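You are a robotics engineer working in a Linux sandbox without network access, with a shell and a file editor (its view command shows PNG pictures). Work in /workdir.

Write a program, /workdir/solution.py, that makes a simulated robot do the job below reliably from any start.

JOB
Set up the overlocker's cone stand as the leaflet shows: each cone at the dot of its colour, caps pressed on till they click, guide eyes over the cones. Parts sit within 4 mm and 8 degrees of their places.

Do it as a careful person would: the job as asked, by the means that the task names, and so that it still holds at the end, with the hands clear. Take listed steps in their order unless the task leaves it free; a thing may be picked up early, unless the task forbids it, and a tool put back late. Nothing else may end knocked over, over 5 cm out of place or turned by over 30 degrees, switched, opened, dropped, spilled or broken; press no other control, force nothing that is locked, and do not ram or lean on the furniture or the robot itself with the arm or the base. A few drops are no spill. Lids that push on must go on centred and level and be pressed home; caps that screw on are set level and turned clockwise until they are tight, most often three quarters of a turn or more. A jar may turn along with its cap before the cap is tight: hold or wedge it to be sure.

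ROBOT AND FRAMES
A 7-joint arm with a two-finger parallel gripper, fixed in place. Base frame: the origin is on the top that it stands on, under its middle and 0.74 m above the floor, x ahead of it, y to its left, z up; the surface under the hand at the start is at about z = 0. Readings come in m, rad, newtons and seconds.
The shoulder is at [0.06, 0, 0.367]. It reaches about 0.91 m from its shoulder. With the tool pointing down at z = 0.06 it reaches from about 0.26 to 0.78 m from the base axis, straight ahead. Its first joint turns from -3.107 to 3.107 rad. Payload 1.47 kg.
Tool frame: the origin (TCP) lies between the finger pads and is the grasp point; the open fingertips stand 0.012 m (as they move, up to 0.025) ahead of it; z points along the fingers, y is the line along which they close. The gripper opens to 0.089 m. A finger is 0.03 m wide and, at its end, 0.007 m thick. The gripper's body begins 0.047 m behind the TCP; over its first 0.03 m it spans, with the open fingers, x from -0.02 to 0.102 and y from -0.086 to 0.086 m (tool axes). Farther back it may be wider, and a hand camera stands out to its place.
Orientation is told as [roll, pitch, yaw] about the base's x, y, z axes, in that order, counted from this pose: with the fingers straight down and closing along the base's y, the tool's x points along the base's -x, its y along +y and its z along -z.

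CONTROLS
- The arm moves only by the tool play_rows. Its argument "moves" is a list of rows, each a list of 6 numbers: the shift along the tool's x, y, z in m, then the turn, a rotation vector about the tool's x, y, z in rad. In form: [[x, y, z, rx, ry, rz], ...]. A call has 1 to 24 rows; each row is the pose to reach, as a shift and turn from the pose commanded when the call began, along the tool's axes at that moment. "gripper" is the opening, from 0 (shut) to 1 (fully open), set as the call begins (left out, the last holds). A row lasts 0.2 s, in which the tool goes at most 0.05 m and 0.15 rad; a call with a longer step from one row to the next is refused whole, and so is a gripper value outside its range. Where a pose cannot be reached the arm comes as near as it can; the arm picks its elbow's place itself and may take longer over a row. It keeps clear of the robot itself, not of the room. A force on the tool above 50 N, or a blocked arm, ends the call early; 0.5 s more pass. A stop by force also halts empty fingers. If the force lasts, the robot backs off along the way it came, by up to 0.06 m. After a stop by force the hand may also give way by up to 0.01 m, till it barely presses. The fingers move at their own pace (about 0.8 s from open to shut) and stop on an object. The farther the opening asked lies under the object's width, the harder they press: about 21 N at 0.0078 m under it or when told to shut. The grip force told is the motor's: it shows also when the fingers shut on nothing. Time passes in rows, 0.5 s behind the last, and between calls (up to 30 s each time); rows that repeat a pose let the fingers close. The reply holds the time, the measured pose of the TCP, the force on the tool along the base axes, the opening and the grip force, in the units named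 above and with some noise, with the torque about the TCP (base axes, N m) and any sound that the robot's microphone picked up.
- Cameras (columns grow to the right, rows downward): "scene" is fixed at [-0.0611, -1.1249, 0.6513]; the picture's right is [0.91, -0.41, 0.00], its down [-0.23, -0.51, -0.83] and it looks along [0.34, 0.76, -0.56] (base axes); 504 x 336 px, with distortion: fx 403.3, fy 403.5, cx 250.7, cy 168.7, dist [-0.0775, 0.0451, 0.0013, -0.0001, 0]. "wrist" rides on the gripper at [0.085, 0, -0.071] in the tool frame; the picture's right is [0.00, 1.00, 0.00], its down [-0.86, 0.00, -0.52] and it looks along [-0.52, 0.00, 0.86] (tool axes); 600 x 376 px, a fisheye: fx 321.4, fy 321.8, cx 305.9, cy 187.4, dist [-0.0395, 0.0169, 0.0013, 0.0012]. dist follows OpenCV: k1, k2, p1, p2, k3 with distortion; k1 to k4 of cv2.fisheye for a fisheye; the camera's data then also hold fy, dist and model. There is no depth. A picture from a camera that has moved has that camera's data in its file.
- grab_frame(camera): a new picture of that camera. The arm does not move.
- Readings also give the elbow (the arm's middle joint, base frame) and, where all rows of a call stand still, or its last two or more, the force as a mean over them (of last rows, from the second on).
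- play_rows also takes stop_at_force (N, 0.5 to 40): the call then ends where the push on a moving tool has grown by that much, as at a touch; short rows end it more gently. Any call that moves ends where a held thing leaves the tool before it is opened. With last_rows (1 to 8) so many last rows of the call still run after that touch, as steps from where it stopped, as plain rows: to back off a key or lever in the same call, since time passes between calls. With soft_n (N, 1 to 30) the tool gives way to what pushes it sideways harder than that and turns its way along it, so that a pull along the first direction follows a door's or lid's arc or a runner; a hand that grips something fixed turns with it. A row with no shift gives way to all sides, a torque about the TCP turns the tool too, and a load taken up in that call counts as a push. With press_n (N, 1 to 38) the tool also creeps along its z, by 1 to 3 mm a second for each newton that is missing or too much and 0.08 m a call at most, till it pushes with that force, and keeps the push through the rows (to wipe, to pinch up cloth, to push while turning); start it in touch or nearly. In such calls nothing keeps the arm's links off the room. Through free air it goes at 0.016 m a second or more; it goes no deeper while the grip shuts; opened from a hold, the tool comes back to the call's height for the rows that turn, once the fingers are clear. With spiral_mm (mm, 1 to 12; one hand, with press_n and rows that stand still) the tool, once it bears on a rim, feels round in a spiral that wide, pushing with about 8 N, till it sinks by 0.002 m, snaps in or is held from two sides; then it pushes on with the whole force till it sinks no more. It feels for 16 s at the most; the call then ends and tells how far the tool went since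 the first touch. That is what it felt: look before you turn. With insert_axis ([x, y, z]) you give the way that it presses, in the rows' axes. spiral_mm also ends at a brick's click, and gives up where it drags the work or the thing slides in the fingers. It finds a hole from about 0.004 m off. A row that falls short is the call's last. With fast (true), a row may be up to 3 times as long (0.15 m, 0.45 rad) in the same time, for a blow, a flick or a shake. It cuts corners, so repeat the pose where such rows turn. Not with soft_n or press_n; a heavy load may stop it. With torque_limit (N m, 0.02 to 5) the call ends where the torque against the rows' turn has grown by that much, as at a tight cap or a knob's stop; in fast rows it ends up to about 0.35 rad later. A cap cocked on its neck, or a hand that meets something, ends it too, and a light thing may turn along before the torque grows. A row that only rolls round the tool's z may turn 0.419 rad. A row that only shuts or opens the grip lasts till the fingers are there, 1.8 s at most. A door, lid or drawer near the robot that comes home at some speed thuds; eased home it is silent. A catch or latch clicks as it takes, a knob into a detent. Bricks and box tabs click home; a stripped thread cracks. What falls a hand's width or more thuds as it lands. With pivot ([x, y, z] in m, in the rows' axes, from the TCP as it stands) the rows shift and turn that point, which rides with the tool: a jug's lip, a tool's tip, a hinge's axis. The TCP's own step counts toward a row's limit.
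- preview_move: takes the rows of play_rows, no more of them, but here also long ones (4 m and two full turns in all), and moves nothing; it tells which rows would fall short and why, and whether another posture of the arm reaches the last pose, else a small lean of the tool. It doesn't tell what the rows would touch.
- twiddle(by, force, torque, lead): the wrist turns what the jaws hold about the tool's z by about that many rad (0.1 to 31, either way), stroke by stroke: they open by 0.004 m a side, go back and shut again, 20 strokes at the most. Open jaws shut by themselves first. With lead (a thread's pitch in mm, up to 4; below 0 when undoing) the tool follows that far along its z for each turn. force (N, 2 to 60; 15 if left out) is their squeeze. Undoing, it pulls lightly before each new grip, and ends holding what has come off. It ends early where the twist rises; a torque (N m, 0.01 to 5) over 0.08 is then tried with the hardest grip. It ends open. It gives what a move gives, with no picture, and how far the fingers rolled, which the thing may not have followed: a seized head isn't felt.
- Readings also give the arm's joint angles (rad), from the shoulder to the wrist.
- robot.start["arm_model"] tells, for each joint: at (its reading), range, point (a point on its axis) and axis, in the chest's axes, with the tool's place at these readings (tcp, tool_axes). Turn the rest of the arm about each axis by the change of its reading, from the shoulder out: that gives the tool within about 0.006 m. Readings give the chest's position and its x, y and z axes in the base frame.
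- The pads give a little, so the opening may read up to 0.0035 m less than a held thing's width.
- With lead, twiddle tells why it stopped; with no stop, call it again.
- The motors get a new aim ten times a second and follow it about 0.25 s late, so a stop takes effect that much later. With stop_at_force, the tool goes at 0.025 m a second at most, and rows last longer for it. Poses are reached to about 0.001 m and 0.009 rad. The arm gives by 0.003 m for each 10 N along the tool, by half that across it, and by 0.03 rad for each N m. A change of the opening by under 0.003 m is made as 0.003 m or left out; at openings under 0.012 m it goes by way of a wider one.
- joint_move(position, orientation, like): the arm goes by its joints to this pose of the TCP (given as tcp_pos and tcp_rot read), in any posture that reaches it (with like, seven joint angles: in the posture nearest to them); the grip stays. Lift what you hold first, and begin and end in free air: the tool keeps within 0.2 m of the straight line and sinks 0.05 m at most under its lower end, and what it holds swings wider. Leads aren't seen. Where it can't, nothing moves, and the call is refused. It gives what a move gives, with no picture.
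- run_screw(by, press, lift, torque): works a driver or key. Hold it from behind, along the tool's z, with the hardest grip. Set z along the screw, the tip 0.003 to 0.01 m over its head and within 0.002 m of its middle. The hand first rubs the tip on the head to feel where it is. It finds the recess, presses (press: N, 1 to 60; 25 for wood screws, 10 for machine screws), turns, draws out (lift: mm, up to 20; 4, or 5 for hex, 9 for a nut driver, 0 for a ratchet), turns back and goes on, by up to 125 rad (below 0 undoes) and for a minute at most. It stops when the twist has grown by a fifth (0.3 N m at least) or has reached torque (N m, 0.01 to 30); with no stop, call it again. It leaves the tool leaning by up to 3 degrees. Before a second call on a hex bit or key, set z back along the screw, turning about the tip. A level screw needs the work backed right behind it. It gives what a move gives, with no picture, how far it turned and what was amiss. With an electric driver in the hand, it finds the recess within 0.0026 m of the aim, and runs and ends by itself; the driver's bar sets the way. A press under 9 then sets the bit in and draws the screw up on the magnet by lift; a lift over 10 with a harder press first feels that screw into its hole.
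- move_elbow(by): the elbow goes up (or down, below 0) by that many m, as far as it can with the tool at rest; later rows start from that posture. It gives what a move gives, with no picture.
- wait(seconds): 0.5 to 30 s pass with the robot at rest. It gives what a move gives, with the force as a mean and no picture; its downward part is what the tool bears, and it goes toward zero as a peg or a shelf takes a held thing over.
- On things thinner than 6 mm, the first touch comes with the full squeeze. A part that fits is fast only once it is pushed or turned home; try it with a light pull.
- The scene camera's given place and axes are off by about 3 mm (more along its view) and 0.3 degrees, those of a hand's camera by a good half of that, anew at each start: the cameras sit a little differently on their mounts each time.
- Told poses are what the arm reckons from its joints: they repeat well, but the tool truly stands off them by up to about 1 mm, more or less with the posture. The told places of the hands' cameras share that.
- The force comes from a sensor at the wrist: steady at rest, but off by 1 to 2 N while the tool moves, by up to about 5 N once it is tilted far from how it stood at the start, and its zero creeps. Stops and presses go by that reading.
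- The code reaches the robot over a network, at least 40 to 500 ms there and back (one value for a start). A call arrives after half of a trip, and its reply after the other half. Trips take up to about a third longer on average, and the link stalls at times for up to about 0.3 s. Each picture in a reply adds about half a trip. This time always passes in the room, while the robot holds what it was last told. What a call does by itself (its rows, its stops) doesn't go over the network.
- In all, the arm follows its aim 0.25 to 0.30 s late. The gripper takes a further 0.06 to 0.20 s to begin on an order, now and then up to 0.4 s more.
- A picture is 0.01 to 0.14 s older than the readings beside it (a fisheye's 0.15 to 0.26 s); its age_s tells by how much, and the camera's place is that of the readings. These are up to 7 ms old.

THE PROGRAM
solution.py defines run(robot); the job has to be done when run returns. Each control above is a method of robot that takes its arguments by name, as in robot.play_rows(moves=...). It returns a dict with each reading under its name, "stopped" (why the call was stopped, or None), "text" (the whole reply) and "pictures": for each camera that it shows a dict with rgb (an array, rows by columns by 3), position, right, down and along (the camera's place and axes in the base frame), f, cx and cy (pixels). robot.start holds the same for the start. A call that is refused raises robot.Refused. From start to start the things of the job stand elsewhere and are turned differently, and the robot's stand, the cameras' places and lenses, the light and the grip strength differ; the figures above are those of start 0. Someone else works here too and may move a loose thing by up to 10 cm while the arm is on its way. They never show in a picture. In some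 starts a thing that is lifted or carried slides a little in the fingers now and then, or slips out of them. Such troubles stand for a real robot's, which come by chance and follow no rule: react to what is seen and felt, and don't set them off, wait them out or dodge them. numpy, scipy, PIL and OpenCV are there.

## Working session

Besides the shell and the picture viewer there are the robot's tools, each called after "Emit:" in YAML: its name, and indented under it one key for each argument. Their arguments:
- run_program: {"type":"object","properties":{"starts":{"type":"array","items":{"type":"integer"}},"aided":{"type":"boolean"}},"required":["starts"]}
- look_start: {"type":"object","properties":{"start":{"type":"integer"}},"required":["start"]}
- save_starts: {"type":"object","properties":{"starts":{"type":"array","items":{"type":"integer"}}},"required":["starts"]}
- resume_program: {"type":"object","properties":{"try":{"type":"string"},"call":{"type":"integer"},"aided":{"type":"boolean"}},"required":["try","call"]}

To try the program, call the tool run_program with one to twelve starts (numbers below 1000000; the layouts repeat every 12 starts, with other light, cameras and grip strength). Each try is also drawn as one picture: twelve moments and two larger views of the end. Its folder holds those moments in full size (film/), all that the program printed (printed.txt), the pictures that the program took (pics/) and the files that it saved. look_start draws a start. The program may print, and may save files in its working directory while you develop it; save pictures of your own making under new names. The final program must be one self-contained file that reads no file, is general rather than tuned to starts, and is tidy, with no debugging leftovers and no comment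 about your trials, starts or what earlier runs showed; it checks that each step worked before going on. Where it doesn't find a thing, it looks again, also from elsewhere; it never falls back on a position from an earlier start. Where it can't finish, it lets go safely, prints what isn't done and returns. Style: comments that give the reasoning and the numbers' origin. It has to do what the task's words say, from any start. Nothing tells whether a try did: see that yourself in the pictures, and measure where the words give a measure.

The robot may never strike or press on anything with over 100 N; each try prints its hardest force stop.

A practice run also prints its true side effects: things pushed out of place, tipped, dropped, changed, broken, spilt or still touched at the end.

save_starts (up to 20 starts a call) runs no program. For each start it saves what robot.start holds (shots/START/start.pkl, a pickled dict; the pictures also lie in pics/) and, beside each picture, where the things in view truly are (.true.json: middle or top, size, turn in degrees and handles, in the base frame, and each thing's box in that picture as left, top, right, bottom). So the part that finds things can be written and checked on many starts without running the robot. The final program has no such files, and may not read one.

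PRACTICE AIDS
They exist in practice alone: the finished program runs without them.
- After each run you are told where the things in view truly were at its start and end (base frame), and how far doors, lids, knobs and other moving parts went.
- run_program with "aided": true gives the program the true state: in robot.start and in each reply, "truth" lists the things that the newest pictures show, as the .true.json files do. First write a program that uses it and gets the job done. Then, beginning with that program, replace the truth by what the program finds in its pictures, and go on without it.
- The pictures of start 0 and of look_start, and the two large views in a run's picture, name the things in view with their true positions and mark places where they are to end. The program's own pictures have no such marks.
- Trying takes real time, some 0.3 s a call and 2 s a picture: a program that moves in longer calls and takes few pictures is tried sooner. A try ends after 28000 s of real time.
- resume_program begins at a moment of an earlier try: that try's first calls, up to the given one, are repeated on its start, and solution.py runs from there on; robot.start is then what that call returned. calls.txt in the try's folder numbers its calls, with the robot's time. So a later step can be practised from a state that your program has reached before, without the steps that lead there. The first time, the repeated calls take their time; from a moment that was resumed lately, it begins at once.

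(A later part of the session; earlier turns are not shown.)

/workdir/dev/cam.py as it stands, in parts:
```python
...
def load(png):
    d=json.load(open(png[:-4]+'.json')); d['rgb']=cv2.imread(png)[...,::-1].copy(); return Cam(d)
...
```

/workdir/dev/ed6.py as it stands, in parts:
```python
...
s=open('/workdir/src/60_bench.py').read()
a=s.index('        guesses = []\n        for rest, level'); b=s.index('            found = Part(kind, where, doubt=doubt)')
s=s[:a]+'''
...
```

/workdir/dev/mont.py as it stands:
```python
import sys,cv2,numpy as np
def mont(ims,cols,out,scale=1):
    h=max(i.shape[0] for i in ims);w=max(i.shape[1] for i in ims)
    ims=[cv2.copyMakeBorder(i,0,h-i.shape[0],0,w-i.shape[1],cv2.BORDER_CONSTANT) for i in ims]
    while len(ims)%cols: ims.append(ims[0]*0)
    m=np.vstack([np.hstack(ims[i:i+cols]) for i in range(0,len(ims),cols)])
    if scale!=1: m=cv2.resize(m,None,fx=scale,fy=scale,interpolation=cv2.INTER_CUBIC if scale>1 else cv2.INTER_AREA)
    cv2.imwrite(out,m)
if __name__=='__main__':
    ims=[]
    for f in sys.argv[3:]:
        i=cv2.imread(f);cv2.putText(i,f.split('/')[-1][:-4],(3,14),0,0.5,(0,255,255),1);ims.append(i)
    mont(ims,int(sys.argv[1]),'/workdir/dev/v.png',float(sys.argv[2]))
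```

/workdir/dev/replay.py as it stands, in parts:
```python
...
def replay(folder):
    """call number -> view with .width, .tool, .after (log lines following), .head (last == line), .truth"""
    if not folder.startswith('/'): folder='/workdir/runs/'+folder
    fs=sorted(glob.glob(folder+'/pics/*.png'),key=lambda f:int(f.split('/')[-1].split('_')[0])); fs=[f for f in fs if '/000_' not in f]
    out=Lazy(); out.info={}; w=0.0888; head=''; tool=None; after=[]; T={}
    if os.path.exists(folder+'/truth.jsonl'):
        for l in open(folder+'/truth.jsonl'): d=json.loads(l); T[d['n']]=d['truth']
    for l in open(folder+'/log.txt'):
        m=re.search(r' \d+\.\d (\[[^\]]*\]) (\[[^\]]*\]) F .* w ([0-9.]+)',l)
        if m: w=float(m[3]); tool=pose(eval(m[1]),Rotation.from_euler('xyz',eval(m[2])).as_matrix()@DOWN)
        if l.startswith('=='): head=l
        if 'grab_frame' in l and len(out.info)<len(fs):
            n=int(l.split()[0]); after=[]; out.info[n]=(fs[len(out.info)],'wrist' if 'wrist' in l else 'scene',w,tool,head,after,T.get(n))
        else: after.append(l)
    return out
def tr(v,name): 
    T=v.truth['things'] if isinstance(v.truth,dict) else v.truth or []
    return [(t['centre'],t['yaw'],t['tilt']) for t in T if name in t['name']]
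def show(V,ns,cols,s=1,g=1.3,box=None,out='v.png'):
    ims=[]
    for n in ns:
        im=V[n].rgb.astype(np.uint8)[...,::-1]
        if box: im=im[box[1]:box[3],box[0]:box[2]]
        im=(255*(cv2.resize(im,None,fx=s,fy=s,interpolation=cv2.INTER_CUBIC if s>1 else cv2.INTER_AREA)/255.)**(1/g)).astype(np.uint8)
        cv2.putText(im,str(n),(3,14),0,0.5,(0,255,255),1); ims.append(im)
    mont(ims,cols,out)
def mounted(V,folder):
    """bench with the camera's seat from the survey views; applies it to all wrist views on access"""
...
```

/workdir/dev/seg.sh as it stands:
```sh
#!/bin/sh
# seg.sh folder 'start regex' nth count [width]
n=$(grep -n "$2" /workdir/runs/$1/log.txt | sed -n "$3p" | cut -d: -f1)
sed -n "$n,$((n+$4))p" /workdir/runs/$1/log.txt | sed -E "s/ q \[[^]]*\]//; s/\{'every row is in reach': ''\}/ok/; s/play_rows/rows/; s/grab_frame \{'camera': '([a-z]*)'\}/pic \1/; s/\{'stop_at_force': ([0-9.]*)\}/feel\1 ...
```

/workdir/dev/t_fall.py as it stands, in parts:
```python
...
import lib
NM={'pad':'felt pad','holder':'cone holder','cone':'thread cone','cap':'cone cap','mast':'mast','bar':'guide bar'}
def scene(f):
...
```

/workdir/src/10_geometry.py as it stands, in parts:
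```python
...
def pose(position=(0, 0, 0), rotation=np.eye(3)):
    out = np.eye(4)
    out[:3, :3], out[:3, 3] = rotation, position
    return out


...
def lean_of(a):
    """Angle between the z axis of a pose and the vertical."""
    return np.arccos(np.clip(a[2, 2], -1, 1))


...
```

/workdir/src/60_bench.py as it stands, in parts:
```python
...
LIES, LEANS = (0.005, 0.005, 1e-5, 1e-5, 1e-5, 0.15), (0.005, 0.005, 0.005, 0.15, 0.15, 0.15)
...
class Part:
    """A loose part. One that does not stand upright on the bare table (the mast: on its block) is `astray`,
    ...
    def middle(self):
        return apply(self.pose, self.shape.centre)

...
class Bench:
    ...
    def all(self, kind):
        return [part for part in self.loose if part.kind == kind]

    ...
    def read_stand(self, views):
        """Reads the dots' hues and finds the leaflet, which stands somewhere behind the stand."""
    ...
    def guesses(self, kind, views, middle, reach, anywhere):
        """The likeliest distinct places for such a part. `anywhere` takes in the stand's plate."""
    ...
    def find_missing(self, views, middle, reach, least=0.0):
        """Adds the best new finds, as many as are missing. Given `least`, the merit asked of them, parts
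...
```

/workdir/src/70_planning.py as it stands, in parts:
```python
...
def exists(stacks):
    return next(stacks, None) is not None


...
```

```bash
cd /workdir && cat > dev/ev.sh <<'E'
#!/bin/sh
# ev.sh folder [from regex] : events only
grep -nE "^(==|!!|no route|Trace|[A-Za-z]*Error|missing \{'|   recheck|seated|spiral|foot)" runs/$1/log.txt | sed -E 's/  +/ /g; s/\[ /[/g; s/([0-9]\.[0-9][0-9][0-9])[0-9]+/\1/g' | cut -c1-${2:-130}
E
chmod +x dev/ev.sh; dev/ev.sh 012_start8 | head -70
```

```text
74:== fetch cone [0.736 -0.190 -0. ] [-0.274 0.702 0.059 0.012 0. -0. ] 
85:== dropped cone [0.735 -0.191 -0. ] [0.582 -0.121 0.148]
111:missing {'cone': 1}
130:== result cone missing 0 astray []
133:== fetch holder [0.343 -0.078 -0. ] [-0.268 0.299 0.053 0.006 0.2 0. ] 
144:== dropped holder [0.342 -0.077 -0. ] [0.404 -0.069 0.143]
172:missing {'holder': 1}
214:missing {'cone': 1, 'holder': 1}
274:== fetch cone [0.588 -0.119 0.008 ] [-0.222 0.547 0.057 -0.039 0. 0. ] astray
276: recheck astray 0.555 0.796 0.715 [-0.264 -0.036 0.000] 3.737e-05
283:== set down cone [0.541 0.056 0.050] [0.116 0.484 0.050 -0.115 0. -0.002 ] 0.0
287:missing {'cone': 1}
314:== fetch holder [0.392 -0.087 0.015] [-0.379 0.324 0.029 1.177 -1.004 0. ] astray
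316: recheck astray 0.790 1.0 0.754 [0.281 0.205 0.001] 0.003
325:== set down holder [0.407 0.264 0.041] [0.649 0.436 0.041 0.400 0.785 0.004] 4.470e-08
329:missing {'holder': 1}
348:missing {'holder': 1}
370:== result holder missing 0 astray []
377:== fetch cap [0.207 -0.064 -0. ] [-0.418 0.167 0.033 -0.105 0.65 0. ] 
389:== dropped cap [0.203 -0.063 -0. ] [0.285 -0.078 0.120]
415:missing {'cap': 1}
446:missing {'cap': 1}
481:missing {'cap': 1}
529:missing {'cap': 1}
622:== fetch cap [0.242 -0.065 0.014] [-0.351 0.199 0.030 -0.163 0.396 0. ] astray
624: recheck astray 0.985 1.0 0.729 [-1.702 0.637 0.001] 0.062
632:== set down cap [0.596 -0.018 0.031] [-0.035 0.537 0.031 -1.534 0.391 0.005 ] 1.96
636:missing {'cap': 1}
697:== fetch cap [0.596 -0.015 0.014] [-0.000 0.536 0.029 1.543 0.192 0. ] astray
699: recheck astray 0.883 1.0 0.634 [-0.168 1.163 -0. ] 0.044
706:no route False [0.827 0.322 0.067 -1.348 -1.215 -0.004]
710:== set down cap [0.362 -0.242 0.027] [-0.676 0.387 0.027 0.679 -1.215 -0.004] 0.549
714:missing {'cap': 1}
746:== result cap missing 0 astray []
752:== fetch bar [0.478 -0.243 -0. ] [-0.526 0.484 0.028 -0.672 0. 0. ] 
764:== dropped bar [0.477 -0.244 -0. ] [0.457 -0.252 0.173 ]
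779:Traceback (most recent call last):
794:KeyError: ('mast', None)
799:== fetch mast [0.765 -0.463 0.005] [-0.581 0.837 0.194 -0.048 -0.649 0.003] 
810:== dropped mast [0.765 -0.464 0.005] [0.781 -0.412 0.125]
836:missing {'mast': 1, 'bar': 1, 'pad': 1}
897:missing {'mast': 1, 'bar': 1}
898:no route True [-0.570 0.738 0.320 1.565 -0.419 0. ]
905:no route True [-0.596 0.738 0.320 1.566 -0.414 0. ]
1001:missing {'bar': 1}
1088:missing {'bar': 1}
1174:== result mast missing 0 astray ['mast']
1177:== fetch mast [0.732 -0.363 0.012] [-0.486 0.729 0.037 -0.194 -0.196 0. ] astray
1179: recheck astray 0.801 1.0 0.773 [0.833 -0.784 0.000] 0.000
1187:== set down mast [0.483 -0.388 0.030] [-0.741 0.574 0.030 -1.349 -0.195 0.004 ] 1.570
1191:missing {'mast': 1, 'bar': 1}
1255:== fetch mast [0.492 -0.373 0.004] [-0.658 0.566 0.032 -1.424 0.392 0. ] astray
1257: recheck astray 0.623 0.663 0.733 [-0.362 -0.518 -0. ] 0.000
1262:!! setback mast a part is not where it was
1284:missing {'bar': 1}
1313:missing {'bar': 1}
1375:missing {'bar': 1}
1441:missing {'bar': 1}
1526:== fetch mast [0.492 -0.373 0.004] [-0.669 0.567 0.031 -1.414 0.589 0. ] astray
1528: recheck astray 0.557 0.904 0.720 [-0.133 -0.175 0. ] 0.001
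1537:== place mast [0.559 -0.076 0.014] [-0.196 0.489 0.188 0.986 -0.984 -0.001] foot 0.014
1544:foot [0.187 0.313 -3.509]
1549:seated ('mast', None) support 0.78 seen 0.84 [-3.395 2.807 0.198] 0.048
1550:!! setback mast the part is not to be seen in its place
1563:seated ('mast', None) support 0.80 seen 0.82 [-3.184 3.148 0.087] 0.051
1573:missing {'mast': 1, 'bar': 1}
1724:missing {'mast': 1, 'bar': 1}
1850:missing {'mast': 1, 'bar': 1}
1939:missing {'mast': 1, 'bar': 1}
2031:seated ('mast', None) support 0.80 seen 0.82 [-3.184 3.148 0.087] 0.051
```

```bash
cd /workdir && dev/seg.sh 012_start8 '== place mast' 1 14 200; sed -n 1526,1536p runs/012_start8/log.txt | cut -c1-170;  sed -n 1284,1312p runs/012_start8/log.txt | grep -E "confirm bar|astray|hole" | head; cd dev; cat > t_v.py <<'E'
from replay import *
V=replay('012_start8'); L=open('/workdir/runs/012_start8/log.txt').read().split('\n')
ns=[int(l.split()[0]) for l in L[1526:1564] if 'grab_frame' in l]; print(ns)
for n in ns: print(n,tr(V[n],'mast'))
show(V,ns[:4],2,s=1,g=1.3)
E
python3 t_v.py
```

```text
== place mast [ 0.5598 -0.0761 0.0142] [-0.1963 0.4899 0.1887 0.9866 -0.9848 -0.0016] foot 0.014200087613129464
 461 pic wrist 
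sight stand support 0.91 seen 0.13 [ 0.3472 0.7012 0.2153 -3.1169 -8.9002 -2.6519]
pin off [0.6575 0.2388 0.3473]
 462 rows 1 1301.0 [0.5409,-0.0954,0.2411] [-0.002,0.982,-2.354] F [0.2,1.0,-1.3] w 0.0101 28.0 {'hardest press of base,trunk or arm so far': '54 N','stops so far': 1}
 463 rows 13 feel3.0 1304.6 [0.5411,-0.095,0.2146] [-0.002,0.982,-2.352] F [0.0,0.9,-1.0] w 0.0101 27.9 {'hardest press of base,trunk or arm so far': '54 N','stops so far': 1}
 464 rows 8 feel3.0 1307.2 [0.5419,-0.0949,0.1853] [-0.002,0.982,-2.354] F [-0.3,0.9,-1.1] w 0.0101 28.1 {'hardest press of base,trunk or arm so far': '54 N','stops so far': 1}
foot [ 0.1872 0.3133 -3.5098]
 465 rows 2 {'gripper': 0.2} 1308.7 [0.5417,-0.0945,0.1852] [-0.004,0.982,-2.354] F [0.02,0.92,-0.82] w 0.018 0.0 {'heard': 'thud','hardest press of base,trunk or arm so far': '54 N','stops so far': 1
 466 rows 5 1310.7 [0.5416,-0.095,0.2453] [-0.002,0.982,-2.354] F [-0.09,0.96,-0.74] w 0.018 0.1 {'hardest press of base,trunk or arm so far': '54 N','stops so far': 1}
 467 pic wrist 
sight stand support 0.85 seen 0.15 [ 0.8591 0.7784 0.0757 -0.6487 -4.9719 -0.0801]
seated ('mast',None) support 0.78 seen 0.84 [-3.3959 2.8077 0.1983] 0.04821575505527619
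!! setback mast the part is not to be seen in its place
== fetch mast [ 0.4923 -0.3737  0.0048] [-0.669   0.567   0.0316 -1.4145  0.589   0.    ] astray
  452 grab_frame {'camera': 'wrist'} 
   recheck astray 0.5576923076923077 0.9043478260869565 0.720108695652174 [-0.1334 -0.1755  0.    ] 0.001068626039853808
  453 play_rows 2  1279.3 [0.4911, -0.3757, 0.0728] [-0.002, -0.588, 1.059] F [-0.4, 0.5, -0.1] w 0.0239 0.2 q [-0.9   0.89 -0.    1.52  0.62  1.07  0.78]  {'hardest pres
  454 play_rows 13 {'stop_at_force': 4} 1282.9 [0.505, -0.3515, 0.032] [-0.002, -0.588, 1.059] F [-0.1, 0.7, -0.2] w 0.0239 0.2 q [-0.87  0.96  0.02  1.54  0.66  0.98  0.
  455 play_rows 2 {'gripper': 0.009} 1284.7 [0.5049, -0.3518, 0.0322] [-0.002, -0.586, 1.059] F [-0.27, 0.75, -0.05] w 0.0101 28.5 q [-0.87  0.95  0.02  1.54  0.66  0.98 
  456 play_rows 5  1286.7 [0.5052, -0.3515, 0.0962] [0.0, -0.586, 1.059] F [-0.4, 0.8, -0.8] w 0.0101 27.9 q [-0.86  0.81  0.    1.59  0.64  1.06  0.82]  {'hardest press 
  457 preview_move  {'every row is in reach': ''}
  458 play_rows 18  1293.0 [0.5367, -0.2393, 0.3207] [0.0, 0.085, 2.288] F [-0.4, 0.3, -0.5] w 0.0101 27.9 q [-0.53  0.16  0.08  1.89 -0.05  1.02  0.43]  {'hardest press 
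  459 play_rows 18  1297.5 [0.5411, -0.0958, 0.241] [0.0, 0.984, -2.353] F [-0.1, 1.2, -1.3] w 0.0101 28.4 q [-0.28  0.17 -0.24  2.33  1.4   1.   -2.36]  {'hardest press 
  460 play_rows 3  1299.1 [0.5409, -0.0954, 0.2411] [-0.002, 0.982, -2.354] F [0.11, 1.01, -1.11] w 0.0101 28.0 q [-0.28  0.16 -0.24  2.33  1.39  1.   -2.35]  {'hardest p
   confirm bar [ 0.5318 -0.227 ] moved 7.4 2 support 0.52 like 0.71
   astray bar [ 0.5387 -0.2298] [ 0.5408 -0.211   0.023 ] lean 180 2 merit 0.51 
   confirm bar [ 0.5879 -0.2687] moved 17.1 2 support 0.42 like 0.30
   astray bar [ 0.5747 -0.2578] [ 0.558  -0.2561  0.1216] lean 90 2 merit 0.38 
   confirm bar [ 0.5879 -0.2687] moved 19.7 2 support 0.43 like 0.30
   hole -0.18430388
   hole -0.18294907
   hole -0.104123354
   hole -0.08311081
   astray bar [ 0.6027 -0.2818] [ 0.5875 -0.2692  0.0294] lean 90 2 merit 0.35 
[452, 461, 467, 473, 477]
452 [([0.515, -0.333, 0.016], -126.0, 84)]
461 [([0.552, -0.084, 0.219], -134.0, 174)]
467 [([0.584, -0.044, 0.04], -42.0, 69)]
473 [([0.584, -0.044, 0.04], -42.0, 69)]
477 [([0.584, -0.044, 0.04], -42.0, 69)]
```

View /workdir/dev/v.png

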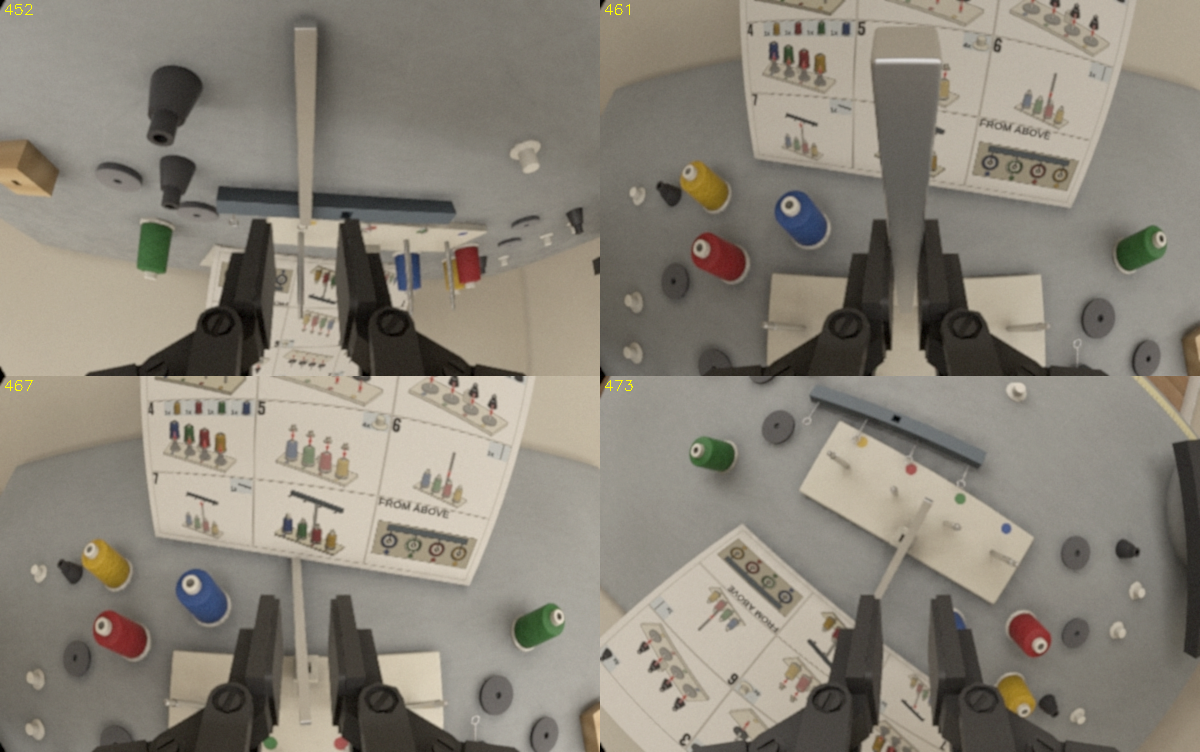

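```bash
cd /workdir/dev; cat > dbg.py <<'E'
from replay import *
import lib
NM={'pad':'felt pad','holder':'cone holder','cone':'thread cone','cap':'cone cap','mast':'mast','bar':'guide bar'}
def setup(f,l0,l1):
    V=replay(f); b=mounted(V,f); L=open('/workdir/runs/%s/log.txt'%f).read().split('\n')
    c='cache/b_%s.pkl'%f
    if os.path.exists(c): b.leaflet,ps=pickle.load(open(c,'rb')); b.loose=[Part(*p) for p in ps]
    else:
        vs=[V[n] for n,i in V.info.items() if i[4]=='' and i[1]=='wrist'][3:7]; b.read_stand(vs); b.find_missing(vs,b.stand[:3,3],0.55)
        pickle.dump((b.leaflet,[(p.kind,p.pose,p.hue) for p in b.loose]),open(c,'wb'))
    b.homes=[p.pose[:3,3]*[1,1,0] for p in b.loose]
    return V,b,[V[int(l.split()[0])] for l in L[l0:l1] if 'grab_frame' in l and 'wrist' in l]
def hunt(b,vs,kind,at,least=0.8,show=6,drop=True):
    if drop and b.all(kind): b.loose.remove(min(b.all(kind),key=lambda p:np.linalg.norm(p.middle[:2]-drop if drop is not True else 0)))
    out=[]; lib.note=lambda *a:out.append(' '.join(str(x) for x in a)) if 'hole' not in a[0] else None
    t=time.time(); n=len(b.loose); b.find_missing(vs,np.r_[at,0],0.3,least); lib.note=lambda *a:None
    print('\n'.join(out[:show])); print('->',round(time.time()-t),[(p.kind,p.middle.round(3),round(np.degrees(lean_of(p.pose))),round(p.merit,2),p.doubt is LEANS) for p in b.loose[n:]],'truth',[x for x in tr(vs[0],NM[kind]) if np.linalg.norm(np.array(x[0][:2])-at)<0.15])
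E
cat > t_v.py <<'E'
from dbg import *
V,b,vs=setup('012_start8',1284,1375); print([v.n for v in vs])
hunt(b,vs[:2],'bar',(0.485,-0.264)); hunt(b,vs,'bar',(0.485,-0.264),drop=False)
print(b.guesses('bar',vs,np.r_[0.485,-0.264,0],0.3,True)[0][:2,3])
show(V,[v.n for v in vs],2,s=1)
E
python3 t_v.py
```

```text
[408, 411, 414, 417]
   confirm bar [ 0.531  -0.2243] moved 7.0 2 support 0.55 like 0.70
   astray bar [ 0.537 -0.228] [ 0.544  -0.2084  0.0153] lean 166 2 merit 0.77 free
   confirm bar [ 0.5864 -0.2674] moved 26.4 2 support 0.36 like 0.26
   astray bar [ 0.565 -0.252] [ 0.5674 -0.2458  0.1358] lean 90 2 merit 0.42 
   confirm bar [ 0.5877 -0.2687] moved 23.1 2 support 0.42 like 0.30
   astray bar [ 0.605 -0.284] [ 0.5965 -0.2775  0.0089] lean 0 2 merit 0.34 
-> 22 [] truth [([0.545, -0.209, 0.017], -38.0, 164)]
   confirm bar [ 0.5297 -0.2248] moved 8.0 4 support 0.68 like 0.66
   astray bar [ 0.537 -0.228] [ 0.5426 -0.2098  0.0168] lean 180 4 merit 0.62 
   confirm bar [ 0.5426 -0.2349] moved 31.4 4 support 0.47 like 0.68
   astray bar [ 0.569 -0.252] [ 0.5982 -0.2538  0.0231] lean 180 4 merit 0.38 
   confirm bar [ 0.5868 -0.2698] moved 23.1 4 support 0.45 like 0.28
   astray bar [ 0.605 -0.284] [ 0.5877 -0.2692  0.0295] lean 90 4 merit 0.35 
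-> 66 [] truth [([0.545, -0.209, 0.017], -38.0, 164)]
[ 0.537 -0.228]
```

View /workdir/dev/v.png

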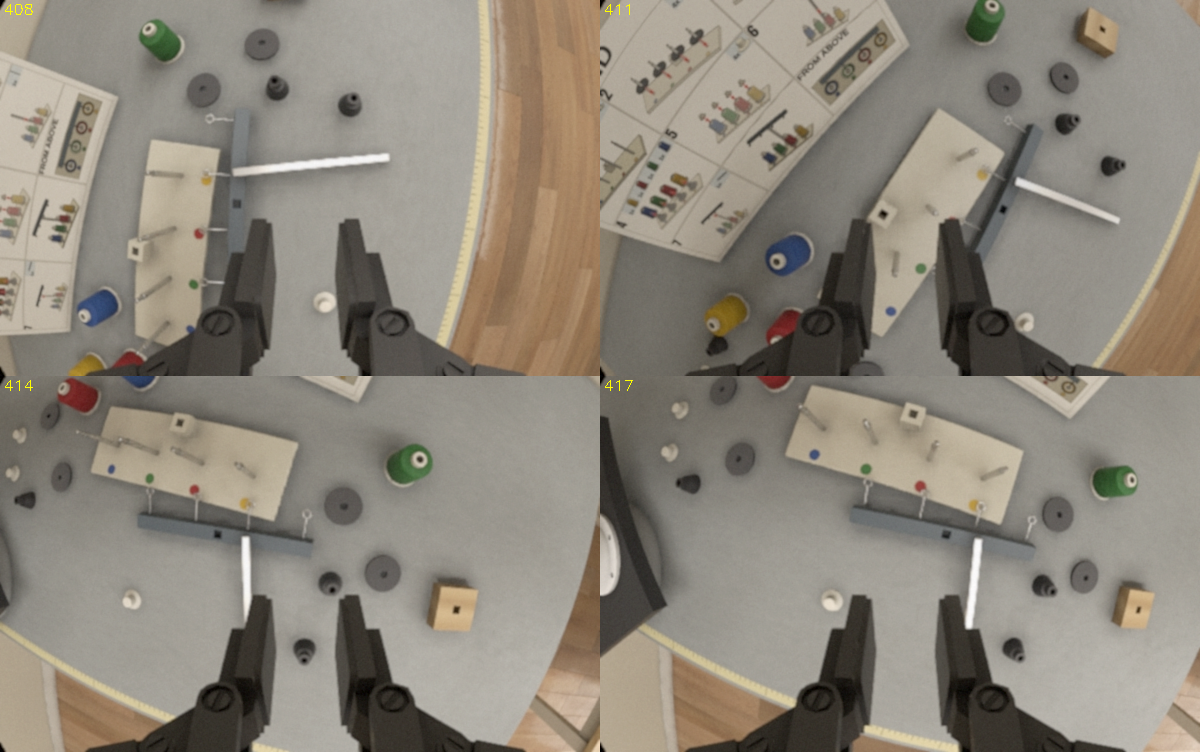

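```bash
cd /workdir; dev/ev.sh 012_start9 110 | grep -v "^[0-9]*:missing"; echo; dev/ev.sh 012_start0 110 | grep -v "^[0-9]*:missing"; grep -h -o "hardest press[^}]*" runs/012_start*/log.txt | sort | uniq -c
```

```text
88:== fetch cone [0.242 -0.385 -0. ] [-1.127 0.426 0.059 1.127 0. 0. ] 
98:== dropped cone [0.242 -0.386 -0. ] [0.384 -0.388 0.150]
176:== fetch cone [0.339 -0.303 0.025 ] [-0.877 0.381 0.036 0.598 -0.668 -0. ] astray
178: recheck astray 0.898 1.0 0.887 [0.060 -0.823 0.001 ] 0.001
186:== set down cone [0.527 -0.085 0.042] [-0.180 0.475 0.042 1.754 0.828 0.004] 0.149
212:== result cone missing 0 astray []
218:== fetch holder [0.643 -0.066 -0. ] [-0.113 0.587 0.050 0.113 0. 0. ] 
229:== dropped holder [0.642 -0.066 -0. ] [0.607 -0.170 0.164]
281:== result holder missing 0 astray ['holder']
284:== fetch cap [0.733 -0.060 0. ] [-0.089 0.676 0.029 0.089 -0. 0. ] 
295:== dropped cap [0.732 -0.060 -0. ] [0.670 -0.134 0.141]
349:== fetch cap [0.673 -0.176 0.02 ] [-0.262 0.632 0.031 2.095 0.785 0. ] astray
351: recheck astray 0.697 0.924 0.588 [-0.011 -0.023 0.000] 7.714e-05
355:!! setback right a part is not where it was
403:== fetch cap [0.673 -0.176 0.02 ] [-0.262 0.632 0.031 -1.046 -0.785 -0. ] astray
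405: recheck astray 1.0 1.0 0.816 [-0.885 -1.329 0.000] 0.000
412:== set down cap [0.699 -0.031 0.031] [-0.049 0.640 0.031 -1.518 0.397 0.000] 1.959
437:no route True [-0.104 0.738 0.321 1.568 -0.396 0. ]
466:== fetch cap [0.699 -0.027 0.014] [-0.000 0.639 0.028 1.599 0.192 0. ] astray
468: recheck astray 0.51 1.0 0.614 [-0.033 0.438 -0.001 ] 0.021
476:== set down cap [0.692 -0.003 0.038] [-0.006 0.632 0.038 -1.039 -1.221 -0.004] 0.549
503:== result cap missing 0 astray ['holder']
506:== fetch bar [0.398 -0.059 -0. ] [-0.173 0.343 0.028 0.373 0. 0. ] 
517:== dropped bar [0.397 -0.060 -0. ] [0.421 -0.091 0.274]
533:Traceback (most recent call last):
548:KeyError: ('mast', None)
553:== fetch mast [-0.004 -0.208 0.006 ] [-1.865 0.222 0.194 0.377 0.351 0.003] 
564:== dropped mast [-0.004 -0.210 0.007 ] [0.164 -0.349 0.100]
732:== fetch bar [0.423 -0.036 0.017] [-0.096 0.368 0.031 0.266 0.392 0. ] astray
734: recheck astray 0.806 0.731 0.763 [-0.026 -0.278 0.000] 0.001
742:== set down bar [0.403 -0.016 0.124] [-0.046 0.343 0.124 -1.002 -1.179 0.007] 1.570
748:no route False [-0.278 0.416 0.196 -0.776 0.789 -0.001]
752:== fetch bar [0.411 -0.027 0.121] [-0.141 0.368 0.130 -0.914 0.592 -0.001] astray
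754: recheck astray 0.786 0.848 0.786 [-0.712 2.890 -0.000] 0.036
762:== set down bar [0.380 -0.032 0.03 ] [-0.101 0.322 0.03 0.621 -0.979 0.005] 4.470e-08
810:== result mast missing 0 astray ['holder', 'mast']
817:== fetch mast [0.306 -0.499 0.004] [-1.153 0.388 0.032 0.132 -0.392 0. ] astray
819: recheck astray 0.88 0.681 0.664 [-2.458 4.056 0.001] 0.001
824:no route True [-0.501 0.445 0.235 2.058 1.177 -0.009]
825:!! setback mast the part could not be brought to its place
826:no route True [-0.002 0.555 0.072 -1.573 -0.393 0.003 ]
827:no route True [-1.249 0.469 0.072 2.292 -0.393 0.003 ]
830:== set down mast [0.277 -0.324 0.032] [-0.981 0.390 0.032 -1.118 -0.393 0.003 ] 1.570
893:== fetch mast [0.185 -0.483 0.004] [-1.271 0.478 0.032 -0.830 0.392 -0. ] astray
895: recheck astray 0.982 1.0 0.859 [0.145 -0.112 0.000] 0.002
903:== place mast [0.450 -0.241 0.014] [-0.501 0.445 0.183 -1.076 -1.176 0.002] foot 0.014
909:foot [0.518 0.298 29.407]
912:foot [0.745 0.298 -0.792]
917:seated ('mast', None) support 0.92 seen 0.85 [0.879 -0.282 1.672] 0.012
918:== result mast placed

76:== fetch cone [0.433 -0.570 0. ] [-0.990 0.681 0.059 -0.056 0. -0. ] 
84:!! setback x the fingers did not shut on the part
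136:== fetch cone [0.436 -0.626 -0. ] [-1.029 0.729 0.062 -0.28 -0.2 -0. ] 
146:== dropped cone [0.436 -0.626 -0. ] [0.451 -0.543 0.143]
197:== fetch cone [0.401 -0.562 0.023] [-1.097 0.660 0.033 -1.487 0.522 -0.000] astray
199: recheck astray 0.595 1.0 0.684 [-0.421 -0.169 -0.426 ] 0.023
208:== set down cone [0.444 -0.313 0.052] [-0.683 0.496 0.052 2.253 -1.030 -0.002] 0.149
233:== result cone missing 0 astray []
239:== fetch holder [0.194 -0.130 -0. ] [-0.763 0.191 0.054 0.239 0.5 -0. ] 
252:== dropped holder [0.193 -0.129 0. ] [0.276 -0.131 0.134]
301:== fetch holder [0.155 -0.19 0.019] [-1.024 0.219 0.032 1.237 0.641 0.061 ] astray
303: recheck astray 0.949 1.0 0.914 [-0.017 0.591 -0.738] 0.018
311:!! setback right the arm stopped on its way
327:seated ('holder', 0) support 0.07 seen 0.79 [-1.356 0.516 0.256] 0.001
494:== fetch holder [0.159 -0.232 0.023] [-1.112 0.219 0.036 -0.393 0.369 -0. ] astray
496: recheck astray 0.352 0.910 0.503 [-0.532 -0.025 0. ] 0.020
498:!! setback right a part is not where it was
511:seated ('holder', 0) support 0.16 seen 0.89 [0.652 -2.481 -1.034] 0.005
706:seated ('holder', 0) support 0.16 seen 0.89 [0.652 -2.481 -1.034] 0.005
707:seated ('holder', 1) support 0.18 seen 0.87 [0.761 -1.364 -0.335] 0.004
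708:seated ('holder', 2) support 0.17 seen 0.83 [-2.075 -2.461 0.012] 0.007
709:seated ('holder', 3) support 0.17 seen 0.73 [-0.030 0.377 -0.107] 0.000
710:== result holder missing 1 astray []
713:== fetch cap [0.373 -0.026 0. ] [-0.083 0.314 0.029 0.083 -0. 0. ] 
725:== dropped cap [0.372 -0.025 0. ] [0.354 -0.035 0.143]
741:seated ('cap', 0) support 0.20 seen 1.00 [0.015 0.180 3.152] 0.001
963:== result cap missing 0 astray []
970:== fetch bar [0.144 -0.351 0. ] [-1.335 0.361 0.028 -0.624 -0. -0. ] 
981:== dropped bar [0.144 -0.351 -0. ] [0.165 -0.359 0.206]
996:Traceback (most recent call last):
1011:KeyError: ('mast', None)
1016:== fetch mast [0.173 -0.708 0.005] [-1.411 0.715 0.193 -0.147 -0.199 -0.000] 
1027:== dropped mast [0.172 -0.706 0.005] [0.394 -0.496 0.170]
1167:no route True [-1.154 0.693 0.321 1.573 -0.395 0. ]
1233:== fetch holder [0.161 -0.209 0.015] [-0.951 0.207 0.029 -1.071 -1.004 -0. ] astray
1235: recheck astray 0.815 1.0 0.710 [-0.342 -1.043 0.002] 0.003
1244:== set down holder [0.134 -0.450 0.041] [-1.406 0.456 0.041 -0.690 0.785 0.002] 0.0
1273:== result mast missing 0 astray ['mast']
1280:== fetch mast [0.149 -0.595 0.012] [-1.387 0.594 0.032 -1.227 0.392 0. ] astray
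1282: recheck astray 0.868 0.966 0.702 [0.085 -0.03 -0.000] 0.000
1294:== place mast [0.340 -0.350 0.014] [-0.929 0.437 0.191 0.935 -1.181 -0.002] foot 0.014
1301:foot [0.013 0.155 12.756 ]
1307:seated ('mast', None) support 0.79 seen 0.83 [-1.108 -0.728 1.100] 0.011
1308:== result mast placed
    298 hardest press of base, trunk or arm so far': '54 N', 'stops so far': 1
      1 hardest press of base, trunk or arm so far': '54 N', 'stops so far': 1, 'stopped in row 11': "the force on the tool changed by as much as was asked; the commanded pose now lies on the row's line, as far along as the tool got"
      1 hardest press of base, trunk or arm so far': '54 N', 'stops so far': 1, 'stopped in row 13': 'the arm was blocked (forearm on something outside); the commanded pose is now the measured one'
      2 hardest press of base, trunk or arm so far': '54 N', 'stops so far': 1, 'stopped in row 14': "the force on the tool changed by as much as was asked; the commanded pose now lies on the row's line, as far along as the tool got"
```

```bash
cd /workdir; n=$(grep -n "forearm on" runs/012_start8/log.txt | head -1 | cut -d: -f1); echo $n; sed -n "$((n-5)),$((n+2))p" runs/012_start8/log.txt | sed -E 's/  +/ /g' | cut -c1-330; echo; sed -n 304,311p runs/012_start0/log.txt | sed -E 's/  +/ /g' | cut -c1-330;  grep -n "hardest" runs/012_start8/log.txt | head -1 | cut -c1-20
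```

```text
711
no route False [ 0.8276 0.3228 0.0679 -1.3485 -1.215 -0.0047]
 249 preview_move {'every row is in reach': ''}
 250 play_rows 18 652.4 [0.3931, -0.226, 0.1723] [-0.002, 1.061, -2.984] F [-0.2, 0.6, -1.1] w 0.0295 21.8 q [ 0.65 -1.15 -2.09 2.78 -0.85 -0.12 -0.99] 
 251 play_rows 8 654.9 [0.3619, -0.2445, 0.0676] [0.018, 1.218, -3.123] F [-0.01, 0.84, -1.72] w 0.0295 22.2 q [ 0.54 -1.59 -2.48 2.61 -1.04 -0.18 -1.31] 
== set down cap [ 0.3621 -0.2426 0.0279] [-0.6767 0.3875 0.0279 0.6794 -1.215 -0.0047] 0.549999242212098
 252 play_rows 14 {'stop_at_force': 3.0} 659.1 [0.3611, -0.2414, 0.0394] [0.012, 1.217, -3.129] F [-0.5, 0.7, -1.2] w 0.0295 21.5 q [ 0.72 -1.59 -2.6 2.4 -1.6 -0.35 -0.74] stopped in row 13: the arm was blocked (forearm on something outside); the commanded pose is now the measured {'the forearm leant on something, up to 55 N': '
 253 play_rows 2 {'gripper': 0.427} 660.7 [0.3613, -0.2413, 0.0394] [0.016, 1.217, -3.126] F [0.1, 0.96, -1.45] w 0.0383 0.0 q [ 0.72 -1.59 -2.6 2.4 -1.6 -0.35 -0.74] {'hardest press of base, trunk or arm so far': '54 N', 'stops so far': 1}
 254 play_rows 7 663.1 [0.2868, -0.2407, 0.0708] [0.016, 1.217, -3.126] F [0.1, 0.9, -1.6] w 0.0383 0.1 q [ 0.78 -1.3 -2.74 2.4 -1.92 -0.62 -0.36] {'hardest press of base, trunk or arm so far': '54 N', 'stops so far': 1}

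 confirm holder [ 0.1166 -0.1507] moved 3.3 1 support 0.77 like 0.28
 141 play_rows 2 278.2 [0.203, -0.1833, 0.0726] [-0.057, -0.627, -2.939] F [-0.5, 0.5, -0.3] w 0.0461 0.0 q [-0.6 0.27 -0.02 2.66 -0.57 0.79 -0.28] 
 142 play_rows 13 {'stop_at_force': 4} 281.5 [0.1739, -0.1868, 0.0321] [-0.058, -0.625, -2.937] F [-0.4, 0.2, -0.2] w 0.0461 0.0 q [-0.66 0.41 -0.06 2.68 -0.74 0.65 -0.17] 
 143 play_rows 2 {'gripper': 0.261} 283.0 [0.1739, -0.1868, 0.0322] [-0.058, -0.625, -2.939] F [-0.32, 0.16, -0.16] w 0.0319 17.6 q [-0.66 0.41 -0.06 2.68 -0.74 0.65 -0.17] 
 144 play_rows 5 284.8 [0.2088, -0.1827, 0.0846] [-0.058, -0.625, -2.937] F [-0.6, 0.4, -0.8] w 0.0319 17.1 q [-0.64 0.23 0.04 2.66 -0.55 0.84 -0.29] 
 145 preview_move {'every row is in reach': ''}
 146 play_rows 18 288.4 [0.264, -0.2493, 0.2042] [-0.054, -0.349, -2.785] F [-0.3, -0.4, -0.5] w 0.0228 0.0 q [-0.67 -0.13 -0.04 2.56 -0.35 0.96 -0.83] stopped in row 7: the held thing left the tool; the commanded pose is now the measured one {'heard': 'thud', 'stopped in row 7': 'the held thing left the tool; the commanded pose
!! setback right the arm stopped on its way
711:  252 play_rows 
```

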